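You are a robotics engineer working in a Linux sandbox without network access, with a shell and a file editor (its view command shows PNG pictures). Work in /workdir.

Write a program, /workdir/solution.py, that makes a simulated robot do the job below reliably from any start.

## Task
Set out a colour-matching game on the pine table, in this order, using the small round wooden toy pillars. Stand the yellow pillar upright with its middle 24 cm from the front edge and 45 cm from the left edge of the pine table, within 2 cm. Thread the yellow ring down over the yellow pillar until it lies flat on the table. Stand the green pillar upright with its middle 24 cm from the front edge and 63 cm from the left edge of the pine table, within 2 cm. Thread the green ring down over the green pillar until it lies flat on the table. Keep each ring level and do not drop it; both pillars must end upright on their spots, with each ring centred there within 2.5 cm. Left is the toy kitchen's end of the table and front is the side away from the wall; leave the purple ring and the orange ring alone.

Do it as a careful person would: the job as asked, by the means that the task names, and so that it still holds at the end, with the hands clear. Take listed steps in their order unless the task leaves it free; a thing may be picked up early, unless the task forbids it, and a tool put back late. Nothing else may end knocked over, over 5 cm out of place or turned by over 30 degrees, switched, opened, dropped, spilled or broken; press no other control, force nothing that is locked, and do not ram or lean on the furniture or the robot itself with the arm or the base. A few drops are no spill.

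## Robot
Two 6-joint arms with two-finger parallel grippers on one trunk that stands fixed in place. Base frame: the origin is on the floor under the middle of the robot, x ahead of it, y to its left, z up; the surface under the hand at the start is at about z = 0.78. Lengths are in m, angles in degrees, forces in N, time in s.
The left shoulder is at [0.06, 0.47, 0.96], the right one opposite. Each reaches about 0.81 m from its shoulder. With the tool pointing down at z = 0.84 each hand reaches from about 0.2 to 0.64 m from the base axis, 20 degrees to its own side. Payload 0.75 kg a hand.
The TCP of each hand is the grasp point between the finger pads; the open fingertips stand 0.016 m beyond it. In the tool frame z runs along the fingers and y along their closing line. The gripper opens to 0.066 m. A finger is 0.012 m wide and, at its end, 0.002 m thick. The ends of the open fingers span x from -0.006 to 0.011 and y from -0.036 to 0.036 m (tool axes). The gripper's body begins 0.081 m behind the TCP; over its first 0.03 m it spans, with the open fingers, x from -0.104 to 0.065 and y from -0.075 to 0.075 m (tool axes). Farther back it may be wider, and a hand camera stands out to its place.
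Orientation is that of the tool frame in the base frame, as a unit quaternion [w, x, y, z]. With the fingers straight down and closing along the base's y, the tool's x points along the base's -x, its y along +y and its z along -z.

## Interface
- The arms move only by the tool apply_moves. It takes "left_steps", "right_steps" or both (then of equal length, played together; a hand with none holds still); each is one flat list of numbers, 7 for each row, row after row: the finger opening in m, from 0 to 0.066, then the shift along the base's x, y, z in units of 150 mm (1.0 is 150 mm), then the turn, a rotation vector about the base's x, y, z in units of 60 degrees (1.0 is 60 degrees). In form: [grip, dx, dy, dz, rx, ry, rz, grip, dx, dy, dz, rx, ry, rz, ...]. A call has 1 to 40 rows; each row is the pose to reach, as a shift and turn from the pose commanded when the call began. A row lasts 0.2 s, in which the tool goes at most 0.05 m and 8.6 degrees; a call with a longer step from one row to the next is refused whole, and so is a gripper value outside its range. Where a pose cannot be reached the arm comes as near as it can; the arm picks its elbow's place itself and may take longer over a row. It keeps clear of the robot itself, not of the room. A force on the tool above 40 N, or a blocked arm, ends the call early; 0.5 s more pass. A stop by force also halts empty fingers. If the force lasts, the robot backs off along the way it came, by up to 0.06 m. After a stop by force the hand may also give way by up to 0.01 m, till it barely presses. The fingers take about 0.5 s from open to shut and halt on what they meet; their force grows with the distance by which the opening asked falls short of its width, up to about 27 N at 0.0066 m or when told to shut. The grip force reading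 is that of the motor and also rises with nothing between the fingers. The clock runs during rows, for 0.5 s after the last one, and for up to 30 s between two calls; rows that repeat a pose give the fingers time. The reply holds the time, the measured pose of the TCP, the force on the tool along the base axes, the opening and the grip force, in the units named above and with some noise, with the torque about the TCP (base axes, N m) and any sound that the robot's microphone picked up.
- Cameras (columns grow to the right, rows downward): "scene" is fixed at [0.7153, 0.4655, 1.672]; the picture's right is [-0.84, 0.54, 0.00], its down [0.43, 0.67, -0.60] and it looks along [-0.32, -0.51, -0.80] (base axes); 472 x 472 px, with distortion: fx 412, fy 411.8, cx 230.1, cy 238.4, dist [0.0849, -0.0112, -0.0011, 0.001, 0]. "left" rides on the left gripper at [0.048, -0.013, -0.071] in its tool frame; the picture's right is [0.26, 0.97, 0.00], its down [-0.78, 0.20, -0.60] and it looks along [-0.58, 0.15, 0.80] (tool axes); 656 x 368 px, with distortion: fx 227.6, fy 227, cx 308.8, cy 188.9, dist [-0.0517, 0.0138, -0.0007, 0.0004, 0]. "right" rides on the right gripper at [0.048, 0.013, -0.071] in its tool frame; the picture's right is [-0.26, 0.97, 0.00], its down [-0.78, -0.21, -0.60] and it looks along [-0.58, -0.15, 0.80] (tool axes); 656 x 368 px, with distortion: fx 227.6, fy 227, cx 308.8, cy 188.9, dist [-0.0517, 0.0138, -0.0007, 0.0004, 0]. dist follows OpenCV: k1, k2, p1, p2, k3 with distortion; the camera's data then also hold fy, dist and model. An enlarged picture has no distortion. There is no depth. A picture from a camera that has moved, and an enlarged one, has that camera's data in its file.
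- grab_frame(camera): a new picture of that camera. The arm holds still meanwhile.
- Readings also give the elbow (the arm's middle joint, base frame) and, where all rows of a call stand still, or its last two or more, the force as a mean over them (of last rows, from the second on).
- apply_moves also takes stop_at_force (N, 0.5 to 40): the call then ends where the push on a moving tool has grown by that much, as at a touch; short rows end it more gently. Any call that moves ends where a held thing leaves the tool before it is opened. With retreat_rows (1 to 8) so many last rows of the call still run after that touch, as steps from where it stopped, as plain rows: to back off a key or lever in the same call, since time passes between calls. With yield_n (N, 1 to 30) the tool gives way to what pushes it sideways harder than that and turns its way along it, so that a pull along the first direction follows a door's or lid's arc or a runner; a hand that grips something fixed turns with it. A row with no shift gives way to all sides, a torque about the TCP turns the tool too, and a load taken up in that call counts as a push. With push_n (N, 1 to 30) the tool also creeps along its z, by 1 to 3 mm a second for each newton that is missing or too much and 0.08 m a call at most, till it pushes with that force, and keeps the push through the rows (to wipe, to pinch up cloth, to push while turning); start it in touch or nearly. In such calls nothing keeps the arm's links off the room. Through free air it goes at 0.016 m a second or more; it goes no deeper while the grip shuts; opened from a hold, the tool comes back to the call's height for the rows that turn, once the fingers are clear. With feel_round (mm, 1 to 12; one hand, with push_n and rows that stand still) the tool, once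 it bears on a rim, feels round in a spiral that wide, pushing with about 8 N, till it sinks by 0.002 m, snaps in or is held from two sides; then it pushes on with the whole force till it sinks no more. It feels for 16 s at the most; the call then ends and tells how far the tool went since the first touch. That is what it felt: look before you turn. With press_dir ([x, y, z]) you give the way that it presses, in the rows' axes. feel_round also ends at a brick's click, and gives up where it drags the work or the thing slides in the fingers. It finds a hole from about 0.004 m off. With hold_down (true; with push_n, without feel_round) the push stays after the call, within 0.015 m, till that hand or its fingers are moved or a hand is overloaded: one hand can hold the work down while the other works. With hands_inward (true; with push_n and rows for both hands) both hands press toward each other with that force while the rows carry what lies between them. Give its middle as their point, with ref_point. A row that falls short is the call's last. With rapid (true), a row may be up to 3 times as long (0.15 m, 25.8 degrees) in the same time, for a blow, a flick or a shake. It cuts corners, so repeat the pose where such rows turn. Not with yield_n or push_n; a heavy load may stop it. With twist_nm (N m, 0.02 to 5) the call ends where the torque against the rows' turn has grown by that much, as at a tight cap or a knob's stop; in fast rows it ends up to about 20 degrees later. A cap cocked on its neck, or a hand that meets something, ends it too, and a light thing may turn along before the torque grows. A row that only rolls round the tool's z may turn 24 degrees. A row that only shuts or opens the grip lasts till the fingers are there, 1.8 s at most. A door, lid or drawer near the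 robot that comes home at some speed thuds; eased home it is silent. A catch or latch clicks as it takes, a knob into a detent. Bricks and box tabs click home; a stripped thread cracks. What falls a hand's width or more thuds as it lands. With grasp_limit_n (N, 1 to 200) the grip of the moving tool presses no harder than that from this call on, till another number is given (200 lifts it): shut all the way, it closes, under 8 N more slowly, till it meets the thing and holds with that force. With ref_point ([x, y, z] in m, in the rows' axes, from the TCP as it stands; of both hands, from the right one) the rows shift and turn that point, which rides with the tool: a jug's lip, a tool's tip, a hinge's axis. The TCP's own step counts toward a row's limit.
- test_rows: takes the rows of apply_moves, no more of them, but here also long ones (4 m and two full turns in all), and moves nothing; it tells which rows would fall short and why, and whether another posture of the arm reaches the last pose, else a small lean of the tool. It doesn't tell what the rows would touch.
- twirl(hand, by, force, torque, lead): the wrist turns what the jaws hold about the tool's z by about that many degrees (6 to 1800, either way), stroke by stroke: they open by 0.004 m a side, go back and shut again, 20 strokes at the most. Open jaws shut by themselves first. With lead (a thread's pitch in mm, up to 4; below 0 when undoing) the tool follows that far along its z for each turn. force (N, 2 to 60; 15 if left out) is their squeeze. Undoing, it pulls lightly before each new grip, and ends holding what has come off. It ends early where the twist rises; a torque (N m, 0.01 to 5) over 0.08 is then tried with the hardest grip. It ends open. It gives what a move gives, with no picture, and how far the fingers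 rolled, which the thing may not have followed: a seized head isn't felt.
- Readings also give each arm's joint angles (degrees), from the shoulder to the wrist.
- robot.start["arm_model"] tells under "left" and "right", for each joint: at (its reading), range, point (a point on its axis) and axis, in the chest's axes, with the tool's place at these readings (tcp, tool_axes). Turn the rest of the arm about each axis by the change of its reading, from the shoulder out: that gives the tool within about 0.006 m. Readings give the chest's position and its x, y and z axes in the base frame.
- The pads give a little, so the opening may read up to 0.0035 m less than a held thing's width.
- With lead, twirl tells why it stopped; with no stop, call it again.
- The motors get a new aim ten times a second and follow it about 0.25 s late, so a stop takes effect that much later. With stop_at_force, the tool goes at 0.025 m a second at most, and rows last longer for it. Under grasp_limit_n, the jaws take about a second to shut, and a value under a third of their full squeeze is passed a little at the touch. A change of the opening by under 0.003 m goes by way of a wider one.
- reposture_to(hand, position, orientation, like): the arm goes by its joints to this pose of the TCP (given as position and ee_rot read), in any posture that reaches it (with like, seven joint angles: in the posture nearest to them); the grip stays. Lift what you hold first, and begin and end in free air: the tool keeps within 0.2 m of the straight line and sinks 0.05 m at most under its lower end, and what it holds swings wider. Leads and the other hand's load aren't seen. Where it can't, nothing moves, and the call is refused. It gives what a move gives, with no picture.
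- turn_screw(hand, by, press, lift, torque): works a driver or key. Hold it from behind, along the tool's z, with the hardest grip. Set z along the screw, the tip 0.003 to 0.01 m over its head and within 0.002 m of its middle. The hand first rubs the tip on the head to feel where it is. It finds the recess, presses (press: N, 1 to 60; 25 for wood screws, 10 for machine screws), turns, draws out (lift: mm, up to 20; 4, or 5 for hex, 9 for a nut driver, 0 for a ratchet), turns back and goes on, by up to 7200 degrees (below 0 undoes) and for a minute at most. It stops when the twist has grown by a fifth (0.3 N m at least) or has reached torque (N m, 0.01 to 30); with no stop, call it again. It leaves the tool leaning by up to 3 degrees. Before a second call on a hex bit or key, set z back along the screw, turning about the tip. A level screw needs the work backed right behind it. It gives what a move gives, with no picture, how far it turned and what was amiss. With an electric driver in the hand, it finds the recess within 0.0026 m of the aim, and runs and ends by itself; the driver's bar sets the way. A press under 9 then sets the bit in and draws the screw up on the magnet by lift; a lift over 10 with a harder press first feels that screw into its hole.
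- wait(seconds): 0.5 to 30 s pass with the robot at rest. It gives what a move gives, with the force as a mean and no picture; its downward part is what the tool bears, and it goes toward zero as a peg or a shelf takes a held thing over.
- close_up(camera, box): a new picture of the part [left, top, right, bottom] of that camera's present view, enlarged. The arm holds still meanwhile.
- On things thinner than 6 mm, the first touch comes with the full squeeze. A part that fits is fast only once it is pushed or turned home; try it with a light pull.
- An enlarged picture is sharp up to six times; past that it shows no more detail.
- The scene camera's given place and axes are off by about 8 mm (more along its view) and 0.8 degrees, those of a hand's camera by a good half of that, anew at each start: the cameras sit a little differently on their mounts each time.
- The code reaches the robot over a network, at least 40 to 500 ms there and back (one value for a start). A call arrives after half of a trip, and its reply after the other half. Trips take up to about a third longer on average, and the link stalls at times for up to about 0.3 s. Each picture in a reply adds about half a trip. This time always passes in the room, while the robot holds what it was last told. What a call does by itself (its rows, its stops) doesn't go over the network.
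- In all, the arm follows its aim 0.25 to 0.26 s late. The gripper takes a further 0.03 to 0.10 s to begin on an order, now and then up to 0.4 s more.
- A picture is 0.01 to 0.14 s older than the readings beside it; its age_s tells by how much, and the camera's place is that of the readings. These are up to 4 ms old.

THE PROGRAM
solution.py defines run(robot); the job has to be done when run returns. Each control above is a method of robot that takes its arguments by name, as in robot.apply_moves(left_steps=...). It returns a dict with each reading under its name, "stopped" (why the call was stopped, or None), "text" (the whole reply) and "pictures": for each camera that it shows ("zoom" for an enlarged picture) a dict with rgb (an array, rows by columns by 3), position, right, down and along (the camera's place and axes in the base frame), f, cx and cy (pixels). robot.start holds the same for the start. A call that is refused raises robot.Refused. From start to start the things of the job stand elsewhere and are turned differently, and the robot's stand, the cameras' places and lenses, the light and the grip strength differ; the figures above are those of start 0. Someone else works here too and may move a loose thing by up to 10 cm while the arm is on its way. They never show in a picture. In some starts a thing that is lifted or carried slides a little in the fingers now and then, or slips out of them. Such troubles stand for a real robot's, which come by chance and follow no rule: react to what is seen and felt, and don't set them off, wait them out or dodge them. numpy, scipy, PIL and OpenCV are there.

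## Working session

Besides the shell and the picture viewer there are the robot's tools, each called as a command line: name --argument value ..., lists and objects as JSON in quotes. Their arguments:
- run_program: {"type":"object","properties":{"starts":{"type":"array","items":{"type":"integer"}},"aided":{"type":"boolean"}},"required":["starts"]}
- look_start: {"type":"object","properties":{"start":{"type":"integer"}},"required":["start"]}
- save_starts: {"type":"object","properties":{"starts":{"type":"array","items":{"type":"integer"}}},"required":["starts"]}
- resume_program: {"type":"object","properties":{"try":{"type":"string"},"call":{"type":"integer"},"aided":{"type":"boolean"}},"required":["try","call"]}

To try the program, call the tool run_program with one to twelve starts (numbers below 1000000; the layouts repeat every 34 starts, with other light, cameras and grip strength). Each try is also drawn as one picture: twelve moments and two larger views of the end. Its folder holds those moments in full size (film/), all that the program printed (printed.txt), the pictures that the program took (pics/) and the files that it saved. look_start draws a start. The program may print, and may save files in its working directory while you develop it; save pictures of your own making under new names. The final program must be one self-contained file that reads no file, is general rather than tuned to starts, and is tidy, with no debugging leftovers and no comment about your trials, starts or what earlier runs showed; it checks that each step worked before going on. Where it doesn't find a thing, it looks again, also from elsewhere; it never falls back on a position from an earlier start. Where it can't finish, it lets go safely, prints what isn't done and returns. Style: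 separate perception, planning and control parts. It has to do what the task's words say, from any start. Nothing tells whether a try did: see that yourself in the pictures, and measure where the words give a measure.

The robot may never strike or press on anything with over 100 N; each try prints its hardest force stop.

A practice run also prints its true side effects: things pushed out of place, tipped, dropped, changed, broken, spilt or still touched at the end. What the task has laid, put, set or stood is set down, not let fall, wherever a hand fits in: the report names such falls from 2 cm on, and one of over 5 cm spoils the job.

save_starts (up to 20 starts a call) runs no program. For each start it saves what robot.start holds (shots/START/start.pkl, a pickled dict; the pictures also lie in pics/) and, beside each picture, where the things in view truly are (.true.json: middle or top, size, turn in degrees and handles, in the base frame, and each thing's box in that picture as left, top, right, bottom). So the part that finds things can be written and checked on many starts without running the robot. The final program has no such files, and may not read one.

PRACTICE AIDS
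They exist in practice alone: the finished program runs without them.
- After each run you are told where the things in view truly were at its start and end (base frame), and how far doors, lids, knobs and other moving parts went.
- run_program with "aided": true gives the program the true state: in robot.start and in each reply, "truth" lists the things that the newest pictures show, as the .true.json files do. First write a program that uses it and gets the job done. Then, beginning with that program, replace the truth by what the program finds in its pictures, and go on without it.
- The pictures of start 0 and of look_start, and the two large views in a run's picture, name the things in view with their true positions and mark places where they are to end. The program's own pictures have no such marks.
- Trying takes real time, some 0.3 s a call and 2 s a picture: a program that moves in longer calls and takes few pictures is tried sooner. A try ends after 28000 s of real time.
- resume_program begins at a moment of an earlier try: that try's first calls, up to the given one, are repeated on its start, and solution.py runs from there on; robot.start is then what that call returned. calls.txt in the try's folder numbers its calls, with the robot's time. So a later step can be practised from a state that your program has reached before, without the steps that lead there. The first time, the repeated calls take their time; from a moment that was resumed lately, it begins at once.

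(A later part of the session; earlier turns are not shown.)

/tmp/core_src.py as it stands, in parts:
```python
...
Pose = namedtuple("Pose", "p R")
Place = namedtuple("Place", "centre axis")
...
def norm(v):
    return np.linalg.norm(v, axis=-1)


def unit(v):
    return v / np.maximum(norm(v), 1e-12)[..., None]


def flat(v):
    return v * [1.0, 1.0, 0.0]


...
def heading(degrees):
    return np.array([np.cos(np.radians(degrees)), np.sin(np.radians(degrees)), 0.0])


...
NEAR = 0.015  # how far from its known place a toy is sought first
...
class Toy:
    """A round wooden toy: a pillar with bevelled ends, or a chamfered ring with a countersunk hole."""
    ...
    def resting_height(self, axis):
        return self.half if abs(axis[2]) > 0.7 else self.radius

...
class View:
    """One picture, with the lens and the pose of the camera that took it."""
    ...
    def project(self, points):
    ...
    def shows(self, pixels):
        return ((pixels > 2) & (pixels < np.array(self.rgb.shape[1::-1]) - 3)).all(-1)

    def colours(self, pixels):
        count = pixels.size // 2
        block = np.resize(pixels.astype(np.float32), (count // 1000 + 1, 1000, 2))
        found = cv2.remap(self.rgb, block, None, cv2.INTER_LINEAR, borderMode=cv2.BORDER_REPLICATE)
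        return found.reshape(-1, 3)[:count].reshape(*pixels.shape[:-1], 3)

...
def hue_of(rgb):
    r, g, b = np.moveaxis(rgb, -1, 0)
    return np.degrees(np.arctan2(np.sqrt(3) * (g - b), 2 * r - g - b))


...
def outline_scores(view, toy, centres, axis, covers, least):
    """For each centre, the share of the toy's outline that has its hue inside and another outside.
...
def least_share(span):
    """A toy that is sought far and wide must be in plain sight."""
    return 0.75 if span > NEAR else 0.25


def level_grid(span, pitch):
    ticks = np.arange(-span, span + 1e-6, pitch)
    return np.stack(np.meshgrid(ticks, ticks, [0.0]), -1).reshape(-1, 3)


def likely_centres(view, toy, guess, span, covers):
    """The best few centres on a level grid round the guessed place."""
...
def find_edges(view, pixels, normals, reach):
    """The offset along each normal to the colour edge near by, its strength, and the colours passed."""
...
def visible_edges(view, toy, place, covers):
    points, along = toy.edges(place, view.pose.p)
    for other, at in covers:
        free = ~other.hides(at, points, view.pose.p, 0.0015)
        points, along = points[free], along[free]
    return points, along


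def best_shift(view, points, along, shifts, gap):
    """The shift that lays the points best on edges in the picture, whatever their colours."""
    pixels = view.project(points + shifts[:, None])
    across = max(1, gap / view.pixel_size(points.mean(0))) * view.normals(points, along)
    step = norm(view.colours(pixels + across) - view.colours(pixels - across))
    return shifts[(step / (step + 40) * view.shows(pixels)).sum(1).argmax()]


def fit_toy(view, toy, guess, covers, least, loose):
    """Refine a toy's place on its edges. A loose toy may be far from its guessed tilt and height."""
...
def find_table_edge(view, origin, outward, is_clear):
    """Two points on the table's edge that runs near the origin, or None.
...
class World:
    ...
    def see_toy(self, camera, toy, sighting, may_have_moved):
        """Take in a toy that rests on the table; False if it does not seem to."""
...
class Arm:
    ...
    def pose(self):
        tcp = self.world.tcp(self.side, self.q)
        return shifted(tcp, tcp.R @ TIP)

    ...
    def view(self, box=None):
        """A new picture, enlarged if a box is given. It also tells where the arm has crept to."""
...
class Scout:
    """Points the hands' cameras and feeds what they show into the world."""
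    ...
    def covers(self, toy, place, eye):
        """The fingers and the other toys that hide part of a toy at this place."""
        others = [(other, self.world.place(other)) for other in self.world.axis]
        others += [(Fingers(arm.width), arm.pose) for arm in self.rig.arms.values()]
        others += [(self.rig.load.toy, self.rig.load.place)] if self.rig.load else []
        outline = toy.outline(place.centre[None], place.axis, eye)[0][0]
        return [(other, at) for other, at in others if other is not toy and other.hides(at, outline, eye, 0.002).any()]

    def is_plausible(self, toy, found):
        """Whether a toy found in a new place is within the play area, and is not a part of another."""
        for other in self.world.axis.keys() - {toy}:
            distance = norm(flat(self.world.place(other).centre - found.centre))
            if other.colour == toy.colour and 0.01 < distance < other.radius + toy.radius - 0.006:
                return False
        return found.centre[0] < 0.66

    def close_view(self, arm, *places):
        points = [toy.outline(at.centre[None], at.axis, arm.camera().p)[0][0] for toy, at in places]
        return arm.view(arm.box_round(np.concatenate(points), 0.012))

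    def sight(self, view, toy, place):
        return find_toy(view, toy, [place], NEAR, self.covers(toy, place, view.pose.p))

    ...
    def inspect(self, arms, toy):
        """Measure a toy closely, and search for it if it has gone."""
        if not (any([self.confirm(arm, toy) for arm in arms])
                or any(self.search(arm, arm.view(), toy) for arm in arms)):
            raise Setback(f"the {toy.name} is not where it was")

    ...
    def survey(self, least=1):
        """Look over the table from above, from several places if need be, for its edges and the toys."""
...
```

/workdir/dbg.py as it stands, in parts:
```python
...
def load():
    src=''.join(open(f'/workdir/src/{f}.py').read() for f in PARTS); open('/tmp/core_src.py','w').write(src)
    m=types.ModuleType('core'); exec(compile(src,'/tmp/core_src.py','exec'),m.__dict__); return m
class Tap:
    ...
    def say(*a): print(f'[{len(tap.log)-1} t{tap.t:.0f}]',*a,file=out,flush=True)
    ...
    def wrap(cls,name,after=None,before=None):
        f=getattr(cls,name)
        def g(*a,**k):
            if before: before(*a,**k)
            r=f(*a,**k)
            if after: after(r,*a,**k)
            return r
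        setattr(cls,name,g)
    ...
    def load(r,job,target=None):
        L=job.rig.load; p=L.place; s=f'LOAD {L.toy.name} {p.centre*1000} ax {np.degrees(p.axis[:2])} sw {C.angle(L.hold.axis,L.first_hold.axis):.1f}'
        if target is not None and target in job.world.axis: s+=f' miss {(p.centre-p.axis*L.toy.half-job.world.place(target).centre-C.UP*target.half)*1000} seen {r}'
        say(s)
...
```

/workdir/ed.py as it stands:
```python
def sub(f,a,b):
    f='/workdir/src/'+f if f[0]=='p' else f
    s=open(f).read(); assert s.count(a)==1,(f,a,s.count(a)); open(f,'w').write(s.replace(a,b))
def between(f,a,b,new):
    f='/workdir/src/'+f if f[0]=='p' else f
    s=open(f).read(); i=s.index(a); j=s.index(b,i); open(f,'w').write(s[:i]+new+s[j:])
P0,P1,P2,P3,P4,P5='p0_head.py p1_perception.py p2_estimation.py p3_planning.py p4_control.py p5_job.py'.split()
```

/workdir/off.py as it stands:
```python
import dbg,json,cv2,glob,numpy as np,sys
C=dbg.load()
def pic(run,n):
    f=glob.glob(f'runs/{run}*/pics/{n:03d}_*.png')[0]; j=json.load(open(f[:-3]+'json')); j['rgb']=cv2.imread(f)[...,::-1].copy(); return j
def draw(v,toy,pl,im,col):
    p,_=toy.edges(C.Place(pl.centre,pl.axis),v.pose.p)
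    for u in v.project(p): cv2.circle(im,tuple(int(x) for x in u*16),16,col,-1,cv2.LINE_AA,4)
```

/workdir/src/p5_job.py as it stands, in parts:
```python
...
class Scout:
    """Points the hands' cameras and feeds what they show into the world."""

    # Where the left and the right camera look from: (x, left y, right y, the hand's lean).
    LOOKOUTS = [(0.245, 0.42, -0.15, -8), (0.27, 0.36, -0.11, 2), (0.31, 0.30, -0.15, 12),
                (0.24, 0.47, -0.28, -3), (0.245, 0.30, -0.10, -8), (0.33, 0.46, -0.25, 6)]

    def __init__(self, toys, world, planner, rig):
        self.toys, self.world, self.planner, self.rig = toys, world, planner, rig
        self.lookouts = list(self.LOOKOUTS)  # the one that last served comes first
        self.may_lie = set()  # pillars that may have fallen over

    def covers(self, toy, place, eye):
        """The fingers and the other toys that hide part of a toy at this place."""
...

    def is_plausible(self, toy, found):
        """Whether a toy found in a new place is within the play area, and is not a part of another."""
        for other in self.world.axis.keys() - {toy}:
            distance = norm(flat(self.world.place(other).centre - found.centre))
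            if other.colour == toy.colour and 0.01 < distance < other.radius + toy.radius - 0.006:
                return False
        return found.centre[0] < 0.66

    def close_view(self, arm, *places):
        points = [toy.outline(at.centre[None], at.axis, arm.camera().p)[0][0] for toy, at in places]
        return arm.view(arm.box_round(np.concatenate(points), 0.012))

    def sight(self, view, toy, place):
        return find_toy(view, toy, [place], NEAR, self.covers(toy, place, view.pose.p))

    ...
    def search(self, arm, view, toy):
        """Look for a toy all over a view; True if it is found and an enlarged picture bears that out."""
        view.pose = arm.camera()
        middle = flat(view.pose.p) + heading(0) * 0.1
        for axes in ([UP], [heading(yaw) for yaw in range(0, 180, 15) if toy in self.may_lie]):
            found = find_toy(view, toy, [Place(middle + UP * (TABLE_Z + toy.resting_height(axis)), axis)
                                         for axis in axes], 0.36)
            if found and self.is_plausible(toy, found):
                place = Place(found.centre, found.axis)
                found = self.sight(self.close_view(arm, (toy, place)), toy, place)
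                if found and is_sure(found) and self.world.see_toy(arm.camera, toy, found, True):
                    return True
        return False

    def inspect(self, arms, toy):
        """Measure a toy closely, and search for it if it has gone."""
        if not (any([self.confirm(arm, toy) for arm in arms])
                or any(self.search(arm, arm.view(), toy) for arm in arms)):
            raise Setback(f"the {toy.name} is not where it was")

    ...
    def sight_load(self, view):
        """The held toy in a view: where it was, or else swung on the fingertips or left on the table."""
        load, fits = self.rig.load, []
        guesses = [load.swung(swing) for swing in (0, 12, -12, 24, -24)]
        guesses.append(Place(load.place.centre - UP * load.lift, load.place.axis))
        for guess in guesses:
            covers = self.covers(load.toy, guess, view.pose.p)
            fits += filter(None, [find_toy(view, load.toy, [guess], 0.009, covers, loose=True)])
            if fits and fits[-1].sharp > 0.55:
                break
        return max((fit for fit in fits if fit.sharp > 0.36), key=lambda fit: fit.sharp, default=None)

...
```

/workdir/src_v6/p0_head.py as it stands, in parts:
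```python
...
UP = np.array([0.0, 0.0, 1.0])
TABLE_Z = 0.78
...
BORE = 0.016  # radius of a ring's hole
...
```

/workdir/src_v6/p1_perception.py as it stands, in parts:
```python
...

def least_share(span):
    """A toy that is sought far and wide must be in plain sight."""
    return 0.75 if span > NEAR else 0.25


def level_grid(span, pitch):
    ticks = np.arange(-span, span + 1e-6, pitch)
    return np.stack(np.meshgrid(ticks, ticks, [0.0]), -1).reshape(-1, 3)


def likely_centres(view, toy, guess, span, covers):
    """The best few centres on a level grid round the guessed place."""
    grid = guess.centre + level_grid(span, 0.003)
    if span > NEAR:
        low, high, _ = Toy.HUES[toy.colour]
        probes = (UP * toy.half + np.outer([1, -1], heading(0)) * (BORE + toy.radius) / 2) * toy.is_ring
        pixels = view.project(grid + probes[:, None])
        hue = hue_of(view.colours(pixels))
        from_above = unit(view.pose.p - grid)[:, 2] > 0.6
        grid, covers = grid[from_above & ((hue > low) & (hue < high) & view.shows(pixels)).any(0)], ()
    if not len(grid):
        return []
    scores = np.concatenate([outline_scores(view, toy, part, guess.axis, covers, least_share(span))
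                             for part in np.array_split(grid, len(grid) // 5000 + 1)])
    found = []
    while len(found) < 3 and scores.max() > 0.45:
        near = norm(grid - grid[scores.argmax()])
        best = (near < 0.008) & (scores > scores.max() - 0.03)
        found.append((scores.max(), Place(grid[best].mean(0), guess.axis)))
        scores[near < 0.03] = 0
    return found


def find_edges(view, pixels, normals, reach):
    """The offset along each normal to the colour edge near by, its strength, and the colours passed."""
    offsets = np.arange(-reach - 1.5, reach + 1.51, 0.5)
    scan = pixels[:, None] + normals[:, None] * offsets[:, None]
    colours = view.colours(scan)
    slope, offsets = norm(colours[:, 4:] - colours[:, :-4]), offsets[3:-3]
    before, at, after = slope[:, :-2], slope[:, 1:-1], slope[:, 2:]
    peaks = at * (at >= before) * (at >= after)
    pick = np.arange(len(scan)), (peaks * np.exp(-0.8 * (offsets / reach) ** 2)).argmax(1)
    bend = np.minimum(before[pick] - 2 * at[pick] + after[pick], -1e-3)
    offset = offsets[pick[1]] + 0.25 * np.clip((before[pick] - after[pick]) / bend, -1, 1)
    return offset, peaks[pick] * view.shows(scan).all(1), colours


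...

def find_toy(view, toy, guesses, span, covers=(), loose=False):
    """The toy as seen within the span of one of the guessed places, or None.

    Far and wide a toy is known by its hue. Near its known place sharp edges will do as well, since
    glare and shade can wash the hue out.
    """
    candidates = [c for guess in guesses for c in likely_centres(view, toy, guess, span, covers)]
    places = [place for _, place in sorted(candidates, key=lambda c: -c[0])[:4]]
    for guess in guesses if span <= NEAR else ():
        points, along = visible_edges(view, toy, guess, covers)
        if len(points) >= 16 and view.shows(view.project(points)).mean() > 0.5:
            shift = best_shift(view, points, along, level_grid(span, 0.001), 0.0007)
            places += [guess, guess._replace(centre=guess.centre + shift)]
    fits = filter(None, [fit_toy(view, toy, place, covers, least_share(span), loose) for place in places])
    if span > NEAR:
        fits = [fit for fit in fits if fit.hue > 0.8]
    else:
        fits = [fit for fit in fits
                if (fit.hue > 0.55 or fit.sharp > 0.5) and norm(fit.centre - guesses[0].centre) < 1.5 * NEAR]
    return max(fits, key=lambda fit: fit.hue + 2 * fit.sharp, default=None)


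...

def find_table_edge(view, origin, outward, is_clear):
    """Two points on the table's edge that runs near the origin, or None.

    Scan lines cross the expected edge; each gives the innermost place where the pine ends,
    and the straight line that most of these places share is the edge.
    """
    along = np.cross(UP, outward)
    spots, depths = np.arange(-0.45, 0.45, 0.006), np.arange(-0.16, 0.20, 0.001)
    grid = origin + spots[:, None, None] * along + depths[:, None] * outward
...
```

View /workdir/view/m.png

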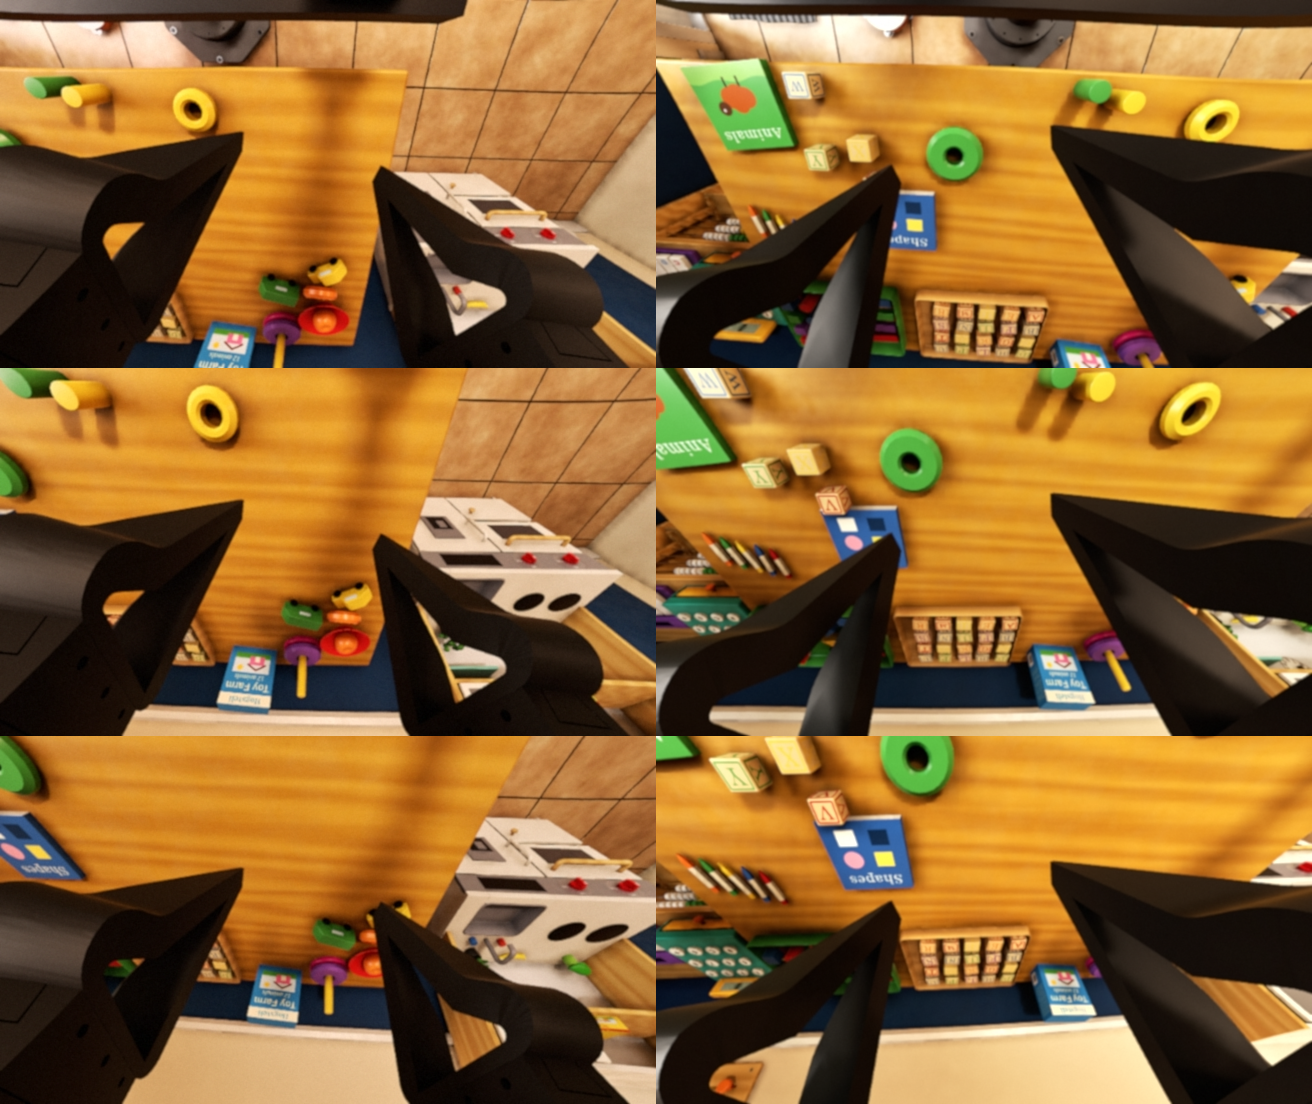

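```bash
cd /workdir && cat dbg.py; cat q16.py; ls *.py
```

```text
"""Development wrapper: loads the parts, logs calls and estimates."""
import pickle,time,types,traceback,numpy as np,cv2
np.set_printoptions(suppress=True,linewidth=200,precision=1)
PARTS=('p0_head','p1_perception','p2_estimation','p3_planning','p4_control','p5_job')
def load():
    src=''.join(open(f'/workdir/src/{f}.py').read() for f in PARTS); open('/tmp/core_src.py','w').write(src)
    m=types.ModuleType('core'); exec(compile(src,'/tmp/core_src.py','exec'),m.__dict__); return m
class Tap:
    def __init__(s,r): s.r=r; s.start=r.start; s.Refused=r.Refused; s.log=[('start',{},r.start)]; s.truth=r.start.get('truth'); s.t=0; s.last=r.start; s.snaps={}
    def __getattr__(s,n):
        def f(**k):
            rep=getattr(s.r,n)(**k); s.log.append((n,k,rep))
            if rep.get('truth') and rep.get('pictures'): s.truth=rep['truth']
            if rep.get('time_s'): s.t=rep['time_s']; s.last=rep
            return rep
        return f
def instrument(C,tap,out):
    def say(*a): print(f'[{len(tap.log)-1} t{tap.t:.0f}]',*a,file=out,flush=True)
    def true(toy,c):
        T=[t for t in tap.truth or [] if t['name']==('stacking ring' if toy.is_ring else 'toy pillar') and abs(t['size'][0]-2*toy.radius)<2e-3]
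        if not T: return ''
        t=min(T,key=lambda t:np.linalg.norm(t['centre']-c)); return f"err {((c-t['centre'])*1000).round(0)} true tilt {t['tilt']}"
    def wrap(cls,name,after=None,before=None):
        f=getattr(cls,name)
        def g(*a,**k):
            if before: before(*a,**k)
            r=f(*a,**k)
            if after: after(r,*a,**k)
            return r
        setattr(cls,name,g)
    fits=[]
    def found(r,view,toy,guesses,span,covers=(),loose=False):
        fits.append((len(tap.log)-1,view.pose,toy.name,guesses,span,[(getattr(o,'name',None) or o.width,tuple(p)) for o,p in covers],loose,r and tuple(r)))
        if r: say(f'   see {toy.name} {r.centre*1000} ax {np.degrees(r.axis[:2])} hue {r.hue:.2f} sh {r.sharp:.2f} sup',"%d/%d/%d"%C.DBG.get(tuple(r.centre),(0,0,0)) if hasattr(C,'DBG') else '',f'sd {np.sqrt(np.diag(r.covariance))[:3]*1000} d {(r.centre-guesses[0].centre)*1000 if span<.05 else "wide"}',true(toy,r.centre),)
        elif span<.05 and (loose or view.focal[0]>260): say('   MISS',toy.name)
    wrap(C,'find_toy',found)
    wrap(C.World,'see_toy',lambda r,*a:r or say('   REJECTED'))
    wrap(C.World,'put',lambda r,w,toy,pl,*a:say('   put',toy.name))
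    def edge(r,w,cam,name,pts):
        T=[t for _,_,rep in tap.log for t in rep.get('truth') or [] if t['name']=='pine table']
        say('   edge',name,pts[:,:2].ravel()*1000,w.edge_votes,'spot',w.spot('yellow')[:2]*1000,T[0]['top'][:2]+np.array([.01,.365]) if 0 and T else '')
    wrap(C.World,'see_edge',edge)
    wrap(C.Arm,'calibrate',lambda r,a:say('mount',a.side,a.calibrated,a.mount.p*1000))
    def moved(r,rig,routes,*aa,**k):
        say('move',' | '.join(f"{a.side[0]} {g[-1].p*1000} e {(a.pose.p-g[-1].p)*1000} r {np.degrees(np.linalg.norm(C.rotvec_of(a.pose.R@g[-1].R.T))):.1f} w {a.width*1000:.1f} F {np.array(tap.last[a.side+'_contact_force']).round().astype(int)}" for a,g in routes.items()))
    wrap(C.Rig,'move',moved)
    was={}
    def sunk(r,rig,shift):
        say('move',' | '.join(f"{a.side[0]} {(was[a]+shift)*1000} e {(a.pose.p-was[a]-shift)*1000} SINK w {a.width*1000:.1f} F {np.array(tap.last[a.side+'_contact_force']).round().astype(int)}" for a in rig.load.arms))
    wrap(C.Rig,'sink',sunk,lambda rig,shift:was.update({a:a.pose.p for a in rig.load.arms}))
    tally=say.tally=[]
    wrap(C.Job,'start_onto',before=lambda *a:tally.append(''))
    def mark(c): tally[-1]+=c
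    wrap(C.Rig,'descend',lambda *a:mark('h'))
    wrap(C.Job,'dip',lambda r,job,p,g:(mark('+' if r>=C.THREADED else f'X({r*1000:.1f})'),say('DIP %.1f'%(r*1000),'gap',job.gap_to(p,g)*1000,'offset',g*1000)))
    wrap(C.Rig,'fingers',lambda r,rig,a,o,**k:say('fingers',a.side,a.width,tap.last[a.side+'_grasp_force']))
    def load(r,job,target=None):
        L=job.rig.load; p=L.place; s=f'LOAD {L.toy.name} {p.centre*1000} ax {np.degrees(p.axis[:2])} sw {C.angle(L.hold.axis,L.first_hold.axis):.1f}'
        if target is not None and target in job.world.axis: s+=f' miss {(p.centre-p.axis*L.toy.half-job.world.place(target).centre-C.UP*target.half)*1000} seen {r}'
        say(s)
    wrap(C.Scout,'search',before=lambda s,a,v,t:say('   search',a.side,t.name))
    wrap(C.Scout,'check_load',load); wrap(C.Scout,'survey',before=lambda *a:say('== survey'))
    for n in ('take','carry','lower','start_onto','slide_pair','release','let_go','stage','make_way','move_aside'):
        if hasattr(C.Job,n): wrap(C.Job,n,before=lambda job,*a,n=n,**k:say('==',n,*[x.name for x in a if hasattr(x,'name')]))
    def snap(job,*a,**k):
        w=job.world
        tap.snaps[len(tap.log)-1]=pickle.dumps(dict(x=w.x,P=w.P,axis={t.name:a for t,a in w.axis.items()},votes=w.edge_votes,maps=(job.planner.bare,job.planner.covered),
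            arms={s:dict(mount=tuple(a.mount),band=a.band,sag=a.sag,command=tuple(a.command),opening=a.opening) for s,a in job.arms.items()},start=tap.start))
    for n in ('advance','take'): wrap(C.Job,n,before=snap)
    f=C.Setback.__init__
    def init(s,*a): f(s,*a); say('SETBACK',*a)
    C.Setback.__init__=init
    return fits,say
def main(robot,body=None):
    C=load(); tap=Tap(robot); out=open('trace.txt','w'); fits,say=instrument(C,tap,out); t=time.process_time()
    try: (body or (lambda C,r,say:C.run(r)))(C,tap,say)
    except Exception: traceback.print_exc(file=out); print(traceback.format_exc()[-130:])
    finally:
        out.flush(); T=open('trace.txt').read(); print('dips',*say.tally,end=' ')
        print(f'calls {len(tap.log)} time {tap.t} cpu {time.process_time()-t:.0f}')
        pickle.dump((tap.log,[(a,tuple(b),c,[tuple(g) for g in d],*e) for a,b,c,d,*e in fits]),open('log.pkl','wb')); out.close(); pickle.dump(tap.snaps,open('snaps.pkl','wb'))
def restore(C,tap,run,call):
    import glob
    d=pickle.loads(pickle.load(open(glob.glob(f'/workdir/runs/{run}*/snaps.pkl')[0],'rb'))[call]); now=tap.start; tap.start=d['start']; tap.log[0]=('start',{},tap.start)
    if 'left_position' not in now: now=tap.wait(seconds=.5)
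    job=C.Job(tap); w=job.world; pass
    for s,a in job.arms.items():
        a.calibrated=True; a.read(now) if 'left_position' in now else None; v=d['arms'][s]; a.mount=C.Pose(*v['mount']); a.command=C.Pose(*v['command']); a.opening=v['opening']
        if int(run[:3])>27: a.band=v['band']; a.sag=v['sag']
    w.x,w.P,w.edge_votes=d['x'],d['P'],d['votes']; w.axis={t:d['axis'][t.name] for t in job.toys if t.name in d['axis']}; job.planner.bare,job.planner.covered=d['maps']
    return job
"""refit ring and pillar in logged close-ups: q16.py RUN colour a b [show...]"""
from off import *
import pickle
run,col,a,b=sys.argv[1],sys.argv[2],int(sys.argv[3]),int(sys.argv[4]); show=list(map(int,sys.argv[5:]))
log,fits=pickle.load(open(glob.glob(f'runs/{run}*/log.pkl')[0],'rb'))
ring=C.Toy(col,'ring',{'yellow':.0348,'green':.0487}[col],.026); pil=C.Toy(col,'pillar',.01475,.06); gp=None; ims=[]; done=set()
for n,pose,name,gs,span,cov,loose,r in fits:
    if name==pil.name and r: gp=C.Place(*gs[0])
    if not(a<=n<=b and name==ring.name and r) or n in done: continue
    done.add(n); j=log[n][2]['pictures']['zoom']; v=C.View(j,C.Pose(*pose)); g=C.Place(r[0],r[1])
    fing=[(C.Fingers(o),C.Pose(*p)) for o,p in cov if not isinstance(o,str)]
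    p=C.find_toy(v,pil,[gp],.006,[(ring,g)]+fing,True); T={t['name']+str(round(t['size'][0],2)):t for t in log[n][2].get('truth',[]) if np.linalg.norm(np.array(t.get('centre',[0,0,0]))[:2]-g.centre[:2])<.03}
    print(n,'ring',g.centre*1000,np.degrees(g.axis[:2]),'pil',*((p.centre*1000,np.degrees(p.axis[:2]),'gap',(g.centre-g.axis*.013-p.centre-p.axis*.03)*1000) if p else ()),'TRUE',*[(np.array(t['centre'])*1000).round(1).tolist()+[t['tilt']] for t in T.values()])
    if n in show:
        im=j['rgb'][...,::-1].copy(); draw(v,ring,g,im,(255,0,0))
        if p: draw(v,pil,p,im,(0,0,255))
        cv2.putText(im,str(n),(4,20),0,.8,(255,255,255),2); ims.append(cv2.resize(im,(560,320)))
if ims: cv2.imwrite('view/m.png',np.vstack([np.hstack(ims[i:i+2]) for i in range(0,len(ims),2)]))
a1.py
a2.py
a3.py
a4.py
a5.py
b1.py
b2.py
b3.py
bias.py
c1.py
c2.py
c3.py
dbg.py
devlib.py
dips.py
e1.py
e2.py
e3.py
e4.py
ed.py
f1.py
f31.py
final.py
fitstat.py
k1.py
k2.py
k3.py
k4.py
k5.py
k6.py
k7.py
k8.py
kin.py
l1.py
l2.py
lab.py
main.py
montage.py
mz.py
off.py
ov.py
plot.py
q1.py
q10.py
q11.py
q12.py
q13.py
q14.py
q15.py
q16.py
q17.py
q18.py
q19.py
q2.py
q20.py
q21.py
q22.py
q23.py
q3.py
q4.py
q5.py
q6.py
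q7.py
q8.py
q9.py
rp.py
solution.py
t1.py
t2.py
t3.py
t4.py
t5.py
t6.py
t7.py
vis.py
x.py
```

```bash
cd /workdir && cat off.py | head -40; ls runs | wc -l; ls -d runs/0[34]*/log.pkl | wc -l; du -sh runs; df -h /workdir | tail -1; cat > sv.py <<'EOF'
"""collect survey views (high cameras) with poses and truth from logged runs -> survey.pkl"""
import pickle,glob,numpy as np
out=[]
for f in sorted(glob.glob('runs/0[2-9]*/log.pkl')):
    if int(f[5:8])<28: continue
    try: log,fits=pickle.load(open(f,'rb'))
    except Exception as e: print(f,e); continue
    cnt=0
    T=[t for _,_,rep in log[:24] for t in rep.get('truth') or []]
    for n,(name,k,rep) in enumerate(log):
        if name=='apply_moves' and 'grasp_limit_n' in k: break
        if name!='grab_frame' or 'truth' not in rep: continue
        pic=rep['pictures'][k['camera']]
        if pic['position'][2]<1.12: continue
        ps=[p for m,p,*_ in fits if n<=m<n+8 and np.linalg.norm(p[0]-pic['position'])<.04]
        if not ps: continue
        ps=[p for m,p,*_ in fits if n<=m<n+8 and np.linalg.norm(p[0]-pic['position'])<.04 and all(l[0]!='apply_moves' for l in log[n:m+1])]
        if not ps: continue
        out.append(dict(run=f[5:-8],n=n,side=k['camera'],pic=pic,pose=ps[-1],truth=rep['truth'])); cnt+=1
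print(len(out)); pickle.dump(out,open('survey.pkl','wb'))
from collections import Counter; print(Counter(o['run'] for o in out))
EOF
python sv.py
```

```text
import dbg,json,cv2,glob,numpy as np,sys
C=dbg.load()
def pic(run,n):
    f=glob.glob(f'runs/{run}*/pics/{n:03d}_*.png')[0]; j=json.load(open(f[:-3]+'json')); j['rgb']=cv2.imread(f)[...,::-1].copy(); return j
def draw(v,toy,pl,im,col):
    p,_=toy.edges(C.Place(pl.centre,pl.axis),v.pose.p)
    for u in v.project(p): cv2.circle(im,tuple(int(x) for x in u*16),16,col,-1,cv2.LINE_AA,4)
101
60
8.2G	runs
/dev/vda        252G  9.7G   72G  12% /
390
Counter({'042_start35': 48, '033_start7': 10, '040_start12': 10, '029_start4': 8, '030_start4': 8, '029_start0': 6, '030_start0': 6, '031_start10': 6, '031_start13': 6, '031_start4': 6, '031_start9': 6, '032_start12': 6, '032_start14': 6, '032_start16': 6, '032_start2': 6, '032_start24': 6, '032_start5': 6, '033_start12': 6, '033_start14': 6, '033_start16': 6, '033_start19': 6, '033_start2': 6, '034_start1': 6, '034_start11': 6, '034_start12': 6, '034_start15': 6, '034_start17': 6, '034_start20': 6, '034_start3': 6, '034_start6': 6, '034_start8': 6, '035_start12': 6, '035_start17': 6, '035_start22': 6, '035_start23': 6, '035_start26': 6, '035_start27': 6, '035_start28': 6, '035_start6': 6, '037_start31': 6, '040_start17': 6, '040_start31': 6, '040_start4': 6, '041_start10': 6, '041_start14': 6, '041_start16': 6, '041_start24': 6, '041_start4': 6, '041_start5': 6, '042_start24': 6, '042_start34': 6, '042_start36': 6, '042_start37': 6, '042_start40': 6, '042_start41': 6, '042_start42': 6})
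```

```bash
cd /workdir && cat > q24.py <<'EOF'
import dbg,pickle,numpy as np,sys,time
from multiprocessing import Pool
C=dbg.load()
S=pickle.load(open('survey.pkl','rb'))
toys=[C.Toy("yellow","pillar",.0149,.06),C.Toy("green","pillar",.0146,.06),C.Toy("yellow","ring",.0348,.026),C.Toy("green","ring",.0487,.026)]
def truth(run):
    T={}
    for o in S:
        if o['run']==run:
            P=sorted([t for t in o['truth'] if t['name']=='toy pillar'],key=lambda t:-t['centre'][1])
            if len(P)==2: T.setdefault('yellow pillar',P[0]['centre']); T.setdefault('green pillar',P[1]['centre'])
            for t in o['truth']:
                if t['name']=='stacking ring' and t['centre'][2]<.8 and t['centre'][0]<.66: T.setdefault('yellow ring' if t['size'][0]<.08 else 'green ring',t['centre'])
    return T
def work(o):
    v=C.View(o['pic'],C.Pose(*o['pose'])); T=truth(o['run']); rows=[]
    for toy in toys:
        if toy.name not in T: continue
        tc=np.array(T[toy.name]); mid=C.flat(v.pose.p)+C.heading(0)*.1+C.UP*(.78+toy.half)
        c=C.likely_centres(v,toy,C.Place(mid,C.UP),.36,())
        elev=np.degrees(np.arcsin(C.unit(v.pose.p-tc)[2])); shown=bool(v.shows(v.project(tc)))
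        L=[]
        for s,pl in c:
            f=C.fit_toy(v,toy,pl,(),.75,False)
            L.append((s,np.linalg.norm((pl.centre-tc)[:2]),f and (f.hue,f.sharp,np.linalg.norm((f.centre-tc)[:2]),f.centre)))
        rows.append(dict(run=o['run'],n=o['n'],side=o['side'],toy=toy.name,elev=elev,shown=shown,c=L))
    return rows
if __name__=='__main__':
    seen={}; V=[]
    for o in S:
        seen[o['run']]=seen.get(o['run'],0)+1
        if seen[o['run']]<=(12 if '35' in o['run'][-2:] else 4): V.append(o)
    with Pool(2) as p: R=sum(p.map(work,V),[])
    pickle.dump(R,open('q24.pkl','wb'))
EOF
time OMP_NUM_THREADS=1 python q24.py; cat > q25.py <<'EOF'
import pickle,numpy as np
np.set_printoptions(precision=2,suppress=True,linewidth=200)
R=pickle.load(open('q24.pkl','rb'))
for toy in ('yellow pillar','green pillar','yellow ring','green ring'):
    rows=[r for r in R if r['toy']==toy]
    true=[];false=[]
    for r in rows:
        for s,d,f in r['c']:
            if f: (true if f[2]<.035 else false).append((f[0],f[1],s,r))
    print(toy,'views',len(rows),'shown',sum(r['shown'] and r['elev']>37 for r in rows),'true fits',len(true),'>.8',sum(t[0]>.8 for t in true),'>.6',sum(t[0]>.6 for t in true),'false fits',len(false),'>.8',sum(t[0]>.8 for t in false),'>.6',sum(t[0]>.6 for t in false))
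    print('  false',sorted([(round(t[0],2),round(t[1],2),t[3]['run'],t[3]['n']) for t in false])[::-1][:8])
for r in R:
    if r['run']=='042_start35' and r['toy']=='yellow pillar': print(r['n'],r['side'],round(r['elev']),r['shown'],[(round(s,2),round(d,3),f and np.round(f[:3],3).tolist()) for s,d,f in r['c']])
# success by elevation
rows=[r for r in R if r['toy']=='yellow pillar' and r['shown']]
for a in range(35,90,5):
    q=[r for r in rows if a<=r['elev']<a+5]
    if q: print(a,len(q),sum(any(f and f[2]<.035 and f[0]>.8 for s,d,f in r['c']) for r in q),sum(any(f and f[2]<.035 and f[0]>.55 for s,d,f in r['c']) for r in q),sum(any(d<.035 for s,d,f in r['c']) for r in q))
EOF
python q25.py
```

```text
yellow pillar views 232 shown 226 true fits 138 >.8 73 >.6 98 false fits 200 >.8 1 >.6 103
  false [(np.float64(0.9), np.float64(0.32), '040_start31', 6), (np.float64(0.79), np.float64(0.35), '042_start40', 6), (np.float64(0.79), np.float64(0.29), '041_start24', 7), (np.float64(0.78), np.float64(0.35), '034_start15', 6), (np.float64(0.77), np.float64(0.44), '034_start8', 7), (np.float64(0.77), np.float64(0.39), '029_start0', 7), (np.float64(0.77), np.float64(0.3), '042_start34', 10), (np.float64(0.76), np.float64(0.39), '034_start20', 6)]
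green pillar views 232 shown 212 true fits 125 >.8 100 >.6 119 false fits 211 >.8 0 >.6 22
  false [(np.float64(0.68), np.float64(0.28), '042_start35', 15), (np.float64(0.66), np.float64(0.23), '042_start40', 13), (np.float64(0.65), np.float64(0.42), '035_start26', 7), (np.float64(0.64), np.float64(0.45), '035_start12', 7), (np.float64(0.64), np.float64(0.41), '035_start28', 7), (np.float64(0.63), np.float64(0.44), '035_start22', 7), (np.float64(0.63), np.float64(0.44), '034_start12', 7), (np.float64(0.63), np.float64(0.44), '033_start12', 7)]
yellow ring views 232 shown 213 true fits 129 >.8 110 >.6 127 false fits 7 >.8 1 >.6 5
  false [(np.float64(0.8), np.float64(0.33), '034_start8', 11), (np.float64(0.79), np.float64(0.37), '041_start10', 12), (np.float64(0.67), np.float64(0.27), '037_start31', 6), (np.float64(0.67), np.float64(0.24), '040_start31', 6), (np.float64(0.61), np.float64(0.28), '030_start0', 7), (np.float64(0.45), np.float64(0.35), '034_start3', 11), (np.float64(0.35), np.float64(0.31), '042_start34', 11)]
green ring views 232 shown 124 true fits 116 >.8 115 >.6 116 false fits 0 >.8 0 >.6 0
  false []
6 left 46 True [(np.float64(0.68), np.float64(0.166), None), (np.float64(0.66), np.float64(0.182), None), (np.float64(0.58), np.float64(0.596), [0.409, 0.289, 0.608])]
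7 right 59 True [(np.float64(0.88), np.float64(0.006), [0.745, 0.725, 0.0]), (np.float64(0.8), np.float64(0.149), None), (np.float64(0.7), np.float64(0.425), [0.555, 0.081, 0.421])]
12 left 50 True [(np.float64(0.66), np.float64(0.167), [0.608, 0.333, 0.164]), (np.float64(0.66), np.float64(0.009), [0.5, 0.839, 0.002]), (np.float64(0.62), np.float64(0.18), None)]
13 right 65 True [(np.float64(0.81), np.float64(0.144), None), (np.float64(0.71), np.float64(0.005), [0.611, 0.537, 0.004]), (np.float64(0.66), np.float64(0.147), None)]
15 left 56 False [(np.float64(0.48), np.float64(0.585), None)]
16 right 60 False [(np.float64(0.7), np.float64(0.495), None), (np.float64(0.52), np.float64(0.415), None), (np.float64(0.49), np.float64(0.526), [0.498, 0.255, 0.52])]
18 left 41 True [(np.float64(0.74), np.float64(0.171), None), (np.float64(0.59), np.float64(0.177), None)]
19 right 47 True [(np.float64(0.81), np.float64(0.501), None), (np.float64(0.76), np.float64(0.419), None), (np.float64(0.7), np.float64(0.49), None)]
21 left 56 True [(np.float64(0.69), np.float64(0.01), [0.542, 0.805, 0.003]), (np.float64(0.67), np.float64(0.188), [0.565, 0.388, 0.185]), (np.float64(0.63), np.float64(0.158), [0.541, 0.306, 0.161])]
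22 right 66 True [(np.float64(0.87), np.float64(0.004), [0.708, 0.839, 0.004]), (np.float64(0.78), np.float64(0.147), None), (np.float64(0.58), np.float64(0.494), None)]
24 left 42 False [(np.float64(0.56), np.float64(0.58), None)]
25 right 49 False [(np.float64(0.8), np.float64(0.418), None), (np.float64(0.68), np.float64(0.497), None), (np.float64(0.54), np.float64(0.407), None)]
40 28 0 0 2
45 49 1 17 30
50 60 22 30 41
55 60 28 35 40
60 26 20 22 23
65 3 1 3 3
real	1m20.284s
user	2m31.806s
sys	0m0.899s
```

```bash
cd /workdir && cat > q26.py <<'EOF'
import pickle,numpy as np
np.set_printoptions(precision=2,suppress=True,linewidth=200)
R=pickle.load(open('q24.pkl','rb'))
for toy in ('yellow pillar','green pillar','yellow ring','green ring'):
    rows=[r for r in R if r['toy']==toy]
    true=[];false=[];fr=[]
    for r in rows:
        for s,d,f in r['c']:
            if f: (true if f[2]<.035 else false).append((f[0],f[1]))
            if f and f[2]>=.035: fr.append((round(float(f[0]+f[1]),2),round(float(f[0]),2),round(float(f[1]),2),r['run'],r['n'],f[3].round(2).tolist()))
    print(toy)
    for name,A in (('true',true),('false',false)):
        if not A: continue
        A=np.array(A); H=np.histogram2d(A[:,0],A[:,1],[[0,.4,.5,.6,.7,.8,.9,1.01],[0,.3,.4,.45,.5,.55,.6,.7,1]])[0].astype(int)
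        print(name,'rows hue 0 .4 .5 .6 .7 .8 .9; cols sharp 0 .3 .4 .45 .5 .55 .6 .7'); print(H)
    for x in sorted(fr)[::-1][:6]: print('   ',x)
EOF
python q26.py
```

```text
yellow pillar
true rows hue 0 .4 .5 .6 .7 .8 .9; cols sharp 0 .3 .4 .45 .5 .55 .6 .7
[[ 0  0  0  0  0  0  1  0]
 [ 0  0  0  0  0  1  6  3]
 [ 3  0  1  2  0  0  2 21]
 [ 0  0  0  0  1  0  2 13]
 [ 0  1  0  3  0  0  0  5]
 [ 0  0  1  1  2  0  0  2]
 [ 0  0  0  1  1  1  9 55]]
false rows hue 0 .4 .5 .6 .7 .8 .9; cols sharp 0 .3 .4 .45 .5 .55 .6 .7
[[ 4  5  1  0  0  0  0  0]
 [13  6  5  1  0  0  0  0]
 [ 5 29 19  6  2  0  1  0]
 [ 9 34 14 11  2  0  0  0]
 [ 8 19  4  1  0  0  0  0]
 [ 0  0  0  0  0  0  0  0]
 [ 0  1  0  0  0  0  0  0]]
    (1.22, 0.9, 0.32, '040_start31', 6, [0.42, 0.28, 0.81])
    (1.22, 0.52, 0.7, '031_start13', 6, [0.32, 0.08, 0.8])
    (1.21, 0.77, 0.44, '034_start8', 7, [0.23, -0.18, 0.81])
    (1.21, 0.75, 0.46, '042_start40', 6, [0.35, 0.34, 0.81])
    (1.19, 0.75, 0.44, '034_start11', 7, [0.24, -0.16, 0.81])
    (1.18, 0.75, 0.43, '032_start2', 6, [0.43, 0.4, 0.8])
green pillar
true rows hue 0 .4 .5 .6 .7 .8 .9; cols sharp 0 .3 .4 .45 .5 .55 .6 .7
[[ 0  0  0  0  0  0  0  0]
 [ 0  0  0  0  0  0  0  0]
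 [ 0  0  1  1  1  0  0  3]
 [ 0  3  1  1  0  2  0  1]
 [ 0  1  0  3  0  1  0  6]
 [ 0  0  0  0  0  1  0 11]
 [ 0  0  0  0  0  0  1 87]]
false rows hue 0 .4 .5 .6 .7 .8 .9; cols sharp 0 .3 .4 .45 .5 .55 .6 .7
[[ 5 11  0  0  0  0  0  0]
 [20 75  1  2  0  0  0  0]
 [ 7 53  9  6  0  0  0  0]
 [ 5  4  9  4  0  0  0  0]
 [ 0  0  0  0  0  0  0  0]
 [ 0  0  0  0  0  0  0  0]
 [ 0  0  0  0  0  0  0  0]]
    (1.09, 0.64, 0.45, '035_start12', 7, [0.25, -0.5, 0.81])
    (1.09, 0.61, 0.48, '034_start3', 7, [0.35, -0.49, 0.81])
    (1.08, 0.61, 0.46, '031_start13', 7, [0.27, -0.49, 0.8])
    (1.07, 0.65, 0.42, '035_start26', 7, [0.26, -0.5, 0.81])
    (1.07, 0.63, 0.44, '035_start22', 7, [0.28, -0.5, 0.81])
    (1.07, 0.63, 0.44, '034_start12', 7, [0.26, -0.5, 0.81])
yellow ring
true rows hue 0 .4 .5 .6 .7 .8 .9; cols sharp 0 .3 .4 .45 .5 .55 .6 .7
[[ 0  0  0  0  0  0  0  0]
 [ 0  0  0  0  0  0  0  0]
 [ 1  1  0  0  0  0  0  0]
 [ 3  1  1  1  0  0  3  0]
 [ 0  0  1  0  1  1  5  0]
 [ 0  5  4  1  1  0  2  1]
 [ 0  6  2 10 11 19 38 10]]
false rows hue 0 .4 .5 .6 .7 .8 .9; cols sharp 0 .3 .4 .45 .5 .55 .6 .7
[[0 1 0 0 0 0 0 0]
 [0 1 0 0 0 0 0 0]
 [0 0 0 0 0 0 0 0]
 [3 0 0 0 0 0 0 0]
 [0 1 0 0 0 0 0 0]
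 [0 1 0 0 0 0 0 0]
 [0 0 0 0 0 0 0 0]]
    (1.17, 0.79, 0.37, '041_start10', 12, [0.71, 0.41, 0.8])
    (1.13, 0.8, 0.33, '034_start8', 11, [0.69, 0.52, 0.8])
    (0.93, 0.67, 0.27, '037_start31', 6, [0.42, 0.26, 0.8])
    (0.9, 0.67, 0.24, '040_start31', 6, [0.42, 0.26, 0.8])
    (0.89, 0.61, 0.28, '030_start0', 7, [0.52, -0.44, 0.8])
    (0.8, 0.45, 0.35, '034_start3', 11, [0.49, -0.44, 0.79])
green ring
true rows hue 0 .4 .5 .6 .7 .8 .9; cols sharp 0 .3 .4 .45 .5 .55 .6 .7
[[ 0  0  0  0  0  0  0  0]
 [ 0  0  0  0  0  0  0  0]
 [ 0  0  0  0  0  0  0  0]
 [ 0  0  0  0  0  0  0  0]
 [ 0  1  0  0  0  0  0  0]
 [ 0  1  4  3  0  0  1  0]
 [ 0  1  4 19 47 31  4  0]]
```

```bash
cd /workdir && cp -r src src_v7 && python - <<'EOF'
from ed import *
between(P1,"def least_share(span):","def level_grid(",'')
between(P1,"def likely_centres(","def find_edges(",'''def likely_places(view, toy, grid, axis, covers, least):
    """The places that the toy's outline fits best among a grid of centres, each with its score."""
    scores = np.concatenate([outline_scores(view, toy, part, axis, covers, least)
                             for part in np.array_split(grid, len(grid) // 5000 + 1)])
    found = []
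    while len(found) < 8 and scores.max() > 0.45:
        near = norm(grid - grid[scores.argmax()])
        best = (near < 0.008) & (scores > scores.max() - 0.03)
        found.append((scores.max(), Place(grid[best].mean(0), axis)))
        scores[near < 0.03] = 0
    return found


''')
between(P1,"def find_toy(","def find_table_edge(",'''def quality(sighting):
    return sighting.hue + 2 * sighting.sharp


def is_sure(sighting):
    """Whether a sighting is good enough to overrule what was known of a toy's place."""
    return sighting.hue > 0.4 and sighting.sharp > 0.45 and sighting.hue + sighting.sharp > 1.2


def find_toy(view, toy, guess, span, covers, loose=False):
    """The toy as seen within the span of its guessed place, or None.

    Sharp edges will do as well as its hue, which glare and shade can wash out.
    """
    grid = guess.centre + level_grid(span, 0.003)
    places = [place for _, place in likely_places(view, toy, grid, guess.axis, covers, 0.25)]
    points, along = visible_edges(view, toy, guess, covers)
    if len(points) >= 16 and view.shows(view.project(points)).mean() > 0.5:
        shift = best_shift(view, points, along, level_grid(span, 0.001), 0.0007)
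        places += [guess, guess._replace(centre=guess.centre + shift)]
    fits = filter(None, [fit_toy(view, toy, place, covers, 0.25, loose) for place in places])
    return max((fit for fit in fits if (fit.hue > 0.55 or fit.sharp > 0.5)
                and norm(fit.centre - guess.centre) < 1.5 * NEAR), key=quality, default=None)


def seek_toy(view, toy, axes, has_room, covers_at):
    """The sightings of a toy all over a view that are worth a closer look, the best first.

    The toy must be in plain sight, have one of the axes, and stand where has_room(centres) allows.
    """
    (low, high, _), candidates = Toy.HUES[toy.colour], []
    probes = (UP * toy.half + np.outer([1, -1], heading(0)) * (BORE + toy.radius) / 2) * toy.is_ring
    for axis in axes:
        grid = (flat(view.pose.p) + heading(0) * 0.1 + UP * (TABLE_Z + toy.resting_height(axis))
                + level_grid(0.36, 0.003))
        pixels = view.project(grid + probes[:, None])
        hue, from_above = hue_of(view.colours(pixels)), unit(view.pose.p - grid)[:, 2] > 0.6
        grid = grid[from_above & has_room(grid) & ((hue > low) & (hue < high) & view.shows(pixels)).any(0)]
        candidates += likely_places(view, toy, grid, axis, (), 0.75) if len(grid) else []
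    places = [place for _, place in sorted(candidates, key=lambda candidate: -candidate[0])[:8]]
    fits = filter(None, [fit_toy(view, toy, place, covers_at(place), 0.75, False) for place in places])
    return sorted((fit for fit in fits if (fit.hue > 0.8 or is_sure(fit)) and has_room(fit.centre)),
                  key=quality, reverse=True)


''')
between(P5,"    def is_plausible(","    def close_view(",'''    def has_room(self, toy, centres):
        """Which centres are within the play area, and leave the toy clear of the others or threaded with one."""
        free = centres[..., 0] < 0.66
        for other in self.world.axis.keys() - {toy}:
            distance = norm(flat(centres - self.world.place(other).centre))
            free &= ((distance > other.radius + toy.radius - 0.012)
                     | ((distance < 0.01) & (other.is_ring != toy.is_ring)))
        return free

''')
sub(P5,"find_toy(view, toy, [place], NEAR,","find_toy(view, toy, place, NEAR,")
sub(P5,"find_toy(view, load.toy, [guess], 0.009,","find_toy(view, load.toy, guess, 0.009,")
between(P5,"        middle = flat(view.pose.p) + heading(0) * 0.1\n        for axes in","    def inspect(",'''        for axes in ([UP], [heading(yaw) for yaw in range(0, 180, 15) if toy in self.may_lie]):
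            for centre, axis, *_ in seek_toy(view, toy, axes, lambda centres: self.has_room(toy, centres),
                                             lambda place: self.covers(toy, place, view.pose.p))[:2]:
                place = Place(centre, axis)
                found = self.sight(self.close_view(arm, (toy, place)), toy, place)
                if found and is_sure(found) and self.world.see_toy(arm.camera, toy, found, True):
                    return True
        return False

''')
sub(P5,'''                (0.24, 0.47, -0.28, -3), (0.245, 0.30, -0.10, -8), (0.33, 0.46, -0.25, 6)]''',
'''                (0.245, 0.13, -0.28, -8), (0.24, 0.47, -0.10, -3), (0.30, 0.14, -0.30, 6),
                (0.33, 0.46, -0.20, 6)]''')
sub('dbg.py',"    def found(r,view,toy,guesses,span,covers=(),loose=False):\n","    def sought(r,view,toy,*a):\n        fits.append((len(tap.log)-1,view.pose,toy.name,[],.36,[],False,None))\n        for f in r: say(f'   seek {toy.name} {f.centre*1000} ax {np.degrees(f.axis[:2])} hue {f.hue:.2f} sh {f.sharp:.2f}',true(toy,f.centre))\n    wrap(C,'seek_toy',sought)\n    def found(r,view,toy,guess,span,covers=(),loose=False):\n        guesses=[guess]\n")
EOF
grep -n "def flat" -A4 src/p0_head.py; grep -n "def norm" -A4 src/p0_head.py; grep -n "least_share\|likely_centres" src/*.py
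cat > q27.py <<'EOF'
import dbg,pickle,numpy as np,sys,time,types
from multiprocessing import Pool
from q24 import C,S,toys,truth
order=[toys[2],toys[3],toys[0],toys[1]]
def work(o):
    v=C.View(o['pic'],C.Pose(*o['pose'])); T=truth(o['run']); rows=[]
    for i,toy in enumerate(order):
        if toy.name not in T: continue
        known={t:C.Place(np.array(T[t.name]),C.UP) for t in order[:i] if t.name in T}
        sc=C.Scout.__new__(C.Scout); sc.world=types.SimpleNamespace(axis=known,place=known.get); sc.rig=types.SimpleNamespace(arms={},load=None)
        tc=np.array(T[toy.name]); t=time.process_time()
        L=C.seek_toy(v,toy,[C.UP],lambda c:sc.has_room(toy,c),lambda p:sc.covers(toy,p,v.pose.p))
        rows.append(dict(run=o['run'],n=o['n'],toy=toy.name,elev=np.degrees(np.arcsin(C.unit(v.pose.p-tc)[2])),shown=bool(v.shows(v.project(tc))),t=time.process_time()-t,c=[(round(float(f.hue),2),round(float(f.sharp),2),round(float(np.linalg.norm((f.centre-tc)[:2])),3),f.centre.round(2).tolist()) for f in L]))
    return rows
if __name__=='__main__':
    seen={}; V=[]
    for o in S:
        seen[o['run']]=seen.get(o['run'],0)+1
        if seen[o['run']]<=(12 if '35' in o['run'][-2:] else 4): V.append(o)
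    with Pool(2) as p: R=sum(p.map(work,V),[])
    for toy in order:
        rows=[r for r in R if r['toy']==toy.name]
        runs={r['run'] for r in rows}
        print(toy.name,len(rows),'true first',sum(bool(r['c']) and r['c'][0][2]<.035 for r in rows),'runs without',[u for u in runs if not any(r['run']==u and any(c[2]<.035 for c in r['c']) for r in rows)],'time',np.mean([r['t'] for r in rows]))
        for r in rows:
            for c in r['c']:
                if c[2]>=.035: print('   false',r['run'],r['n'],c)
EOF
time OMP_NUM_THREADS=1 python q27.py
```

```text
50:def flat(v):
51-    return v * [1.0, 1.0, 0.0]
52-
53-
54-def turn(rotvec):
42:def norm(v):
43-    return np.linalg.norm(v, axis=-1)
44-
45-
46-def unit(v):
yellow ring 232 true first 120 runs without ['035_start27'] time 0.3104687253448278
green ring 232 true first 115 runs without [] time 0.055491729586206545
yellow pillar 232 true first 126 runs without ['042_start24', '032_start24', '041_start24'] time 0.37062140857327575
   false 031_start13 6 (0.52, 0.7, 0.035, [0.32, 0.08, 0.8])
green pillar 232 true first 116 runs without [] time 0.057516836823275734
real	1m40.336s
user	3m5.361s
sys	0m0.886s
```

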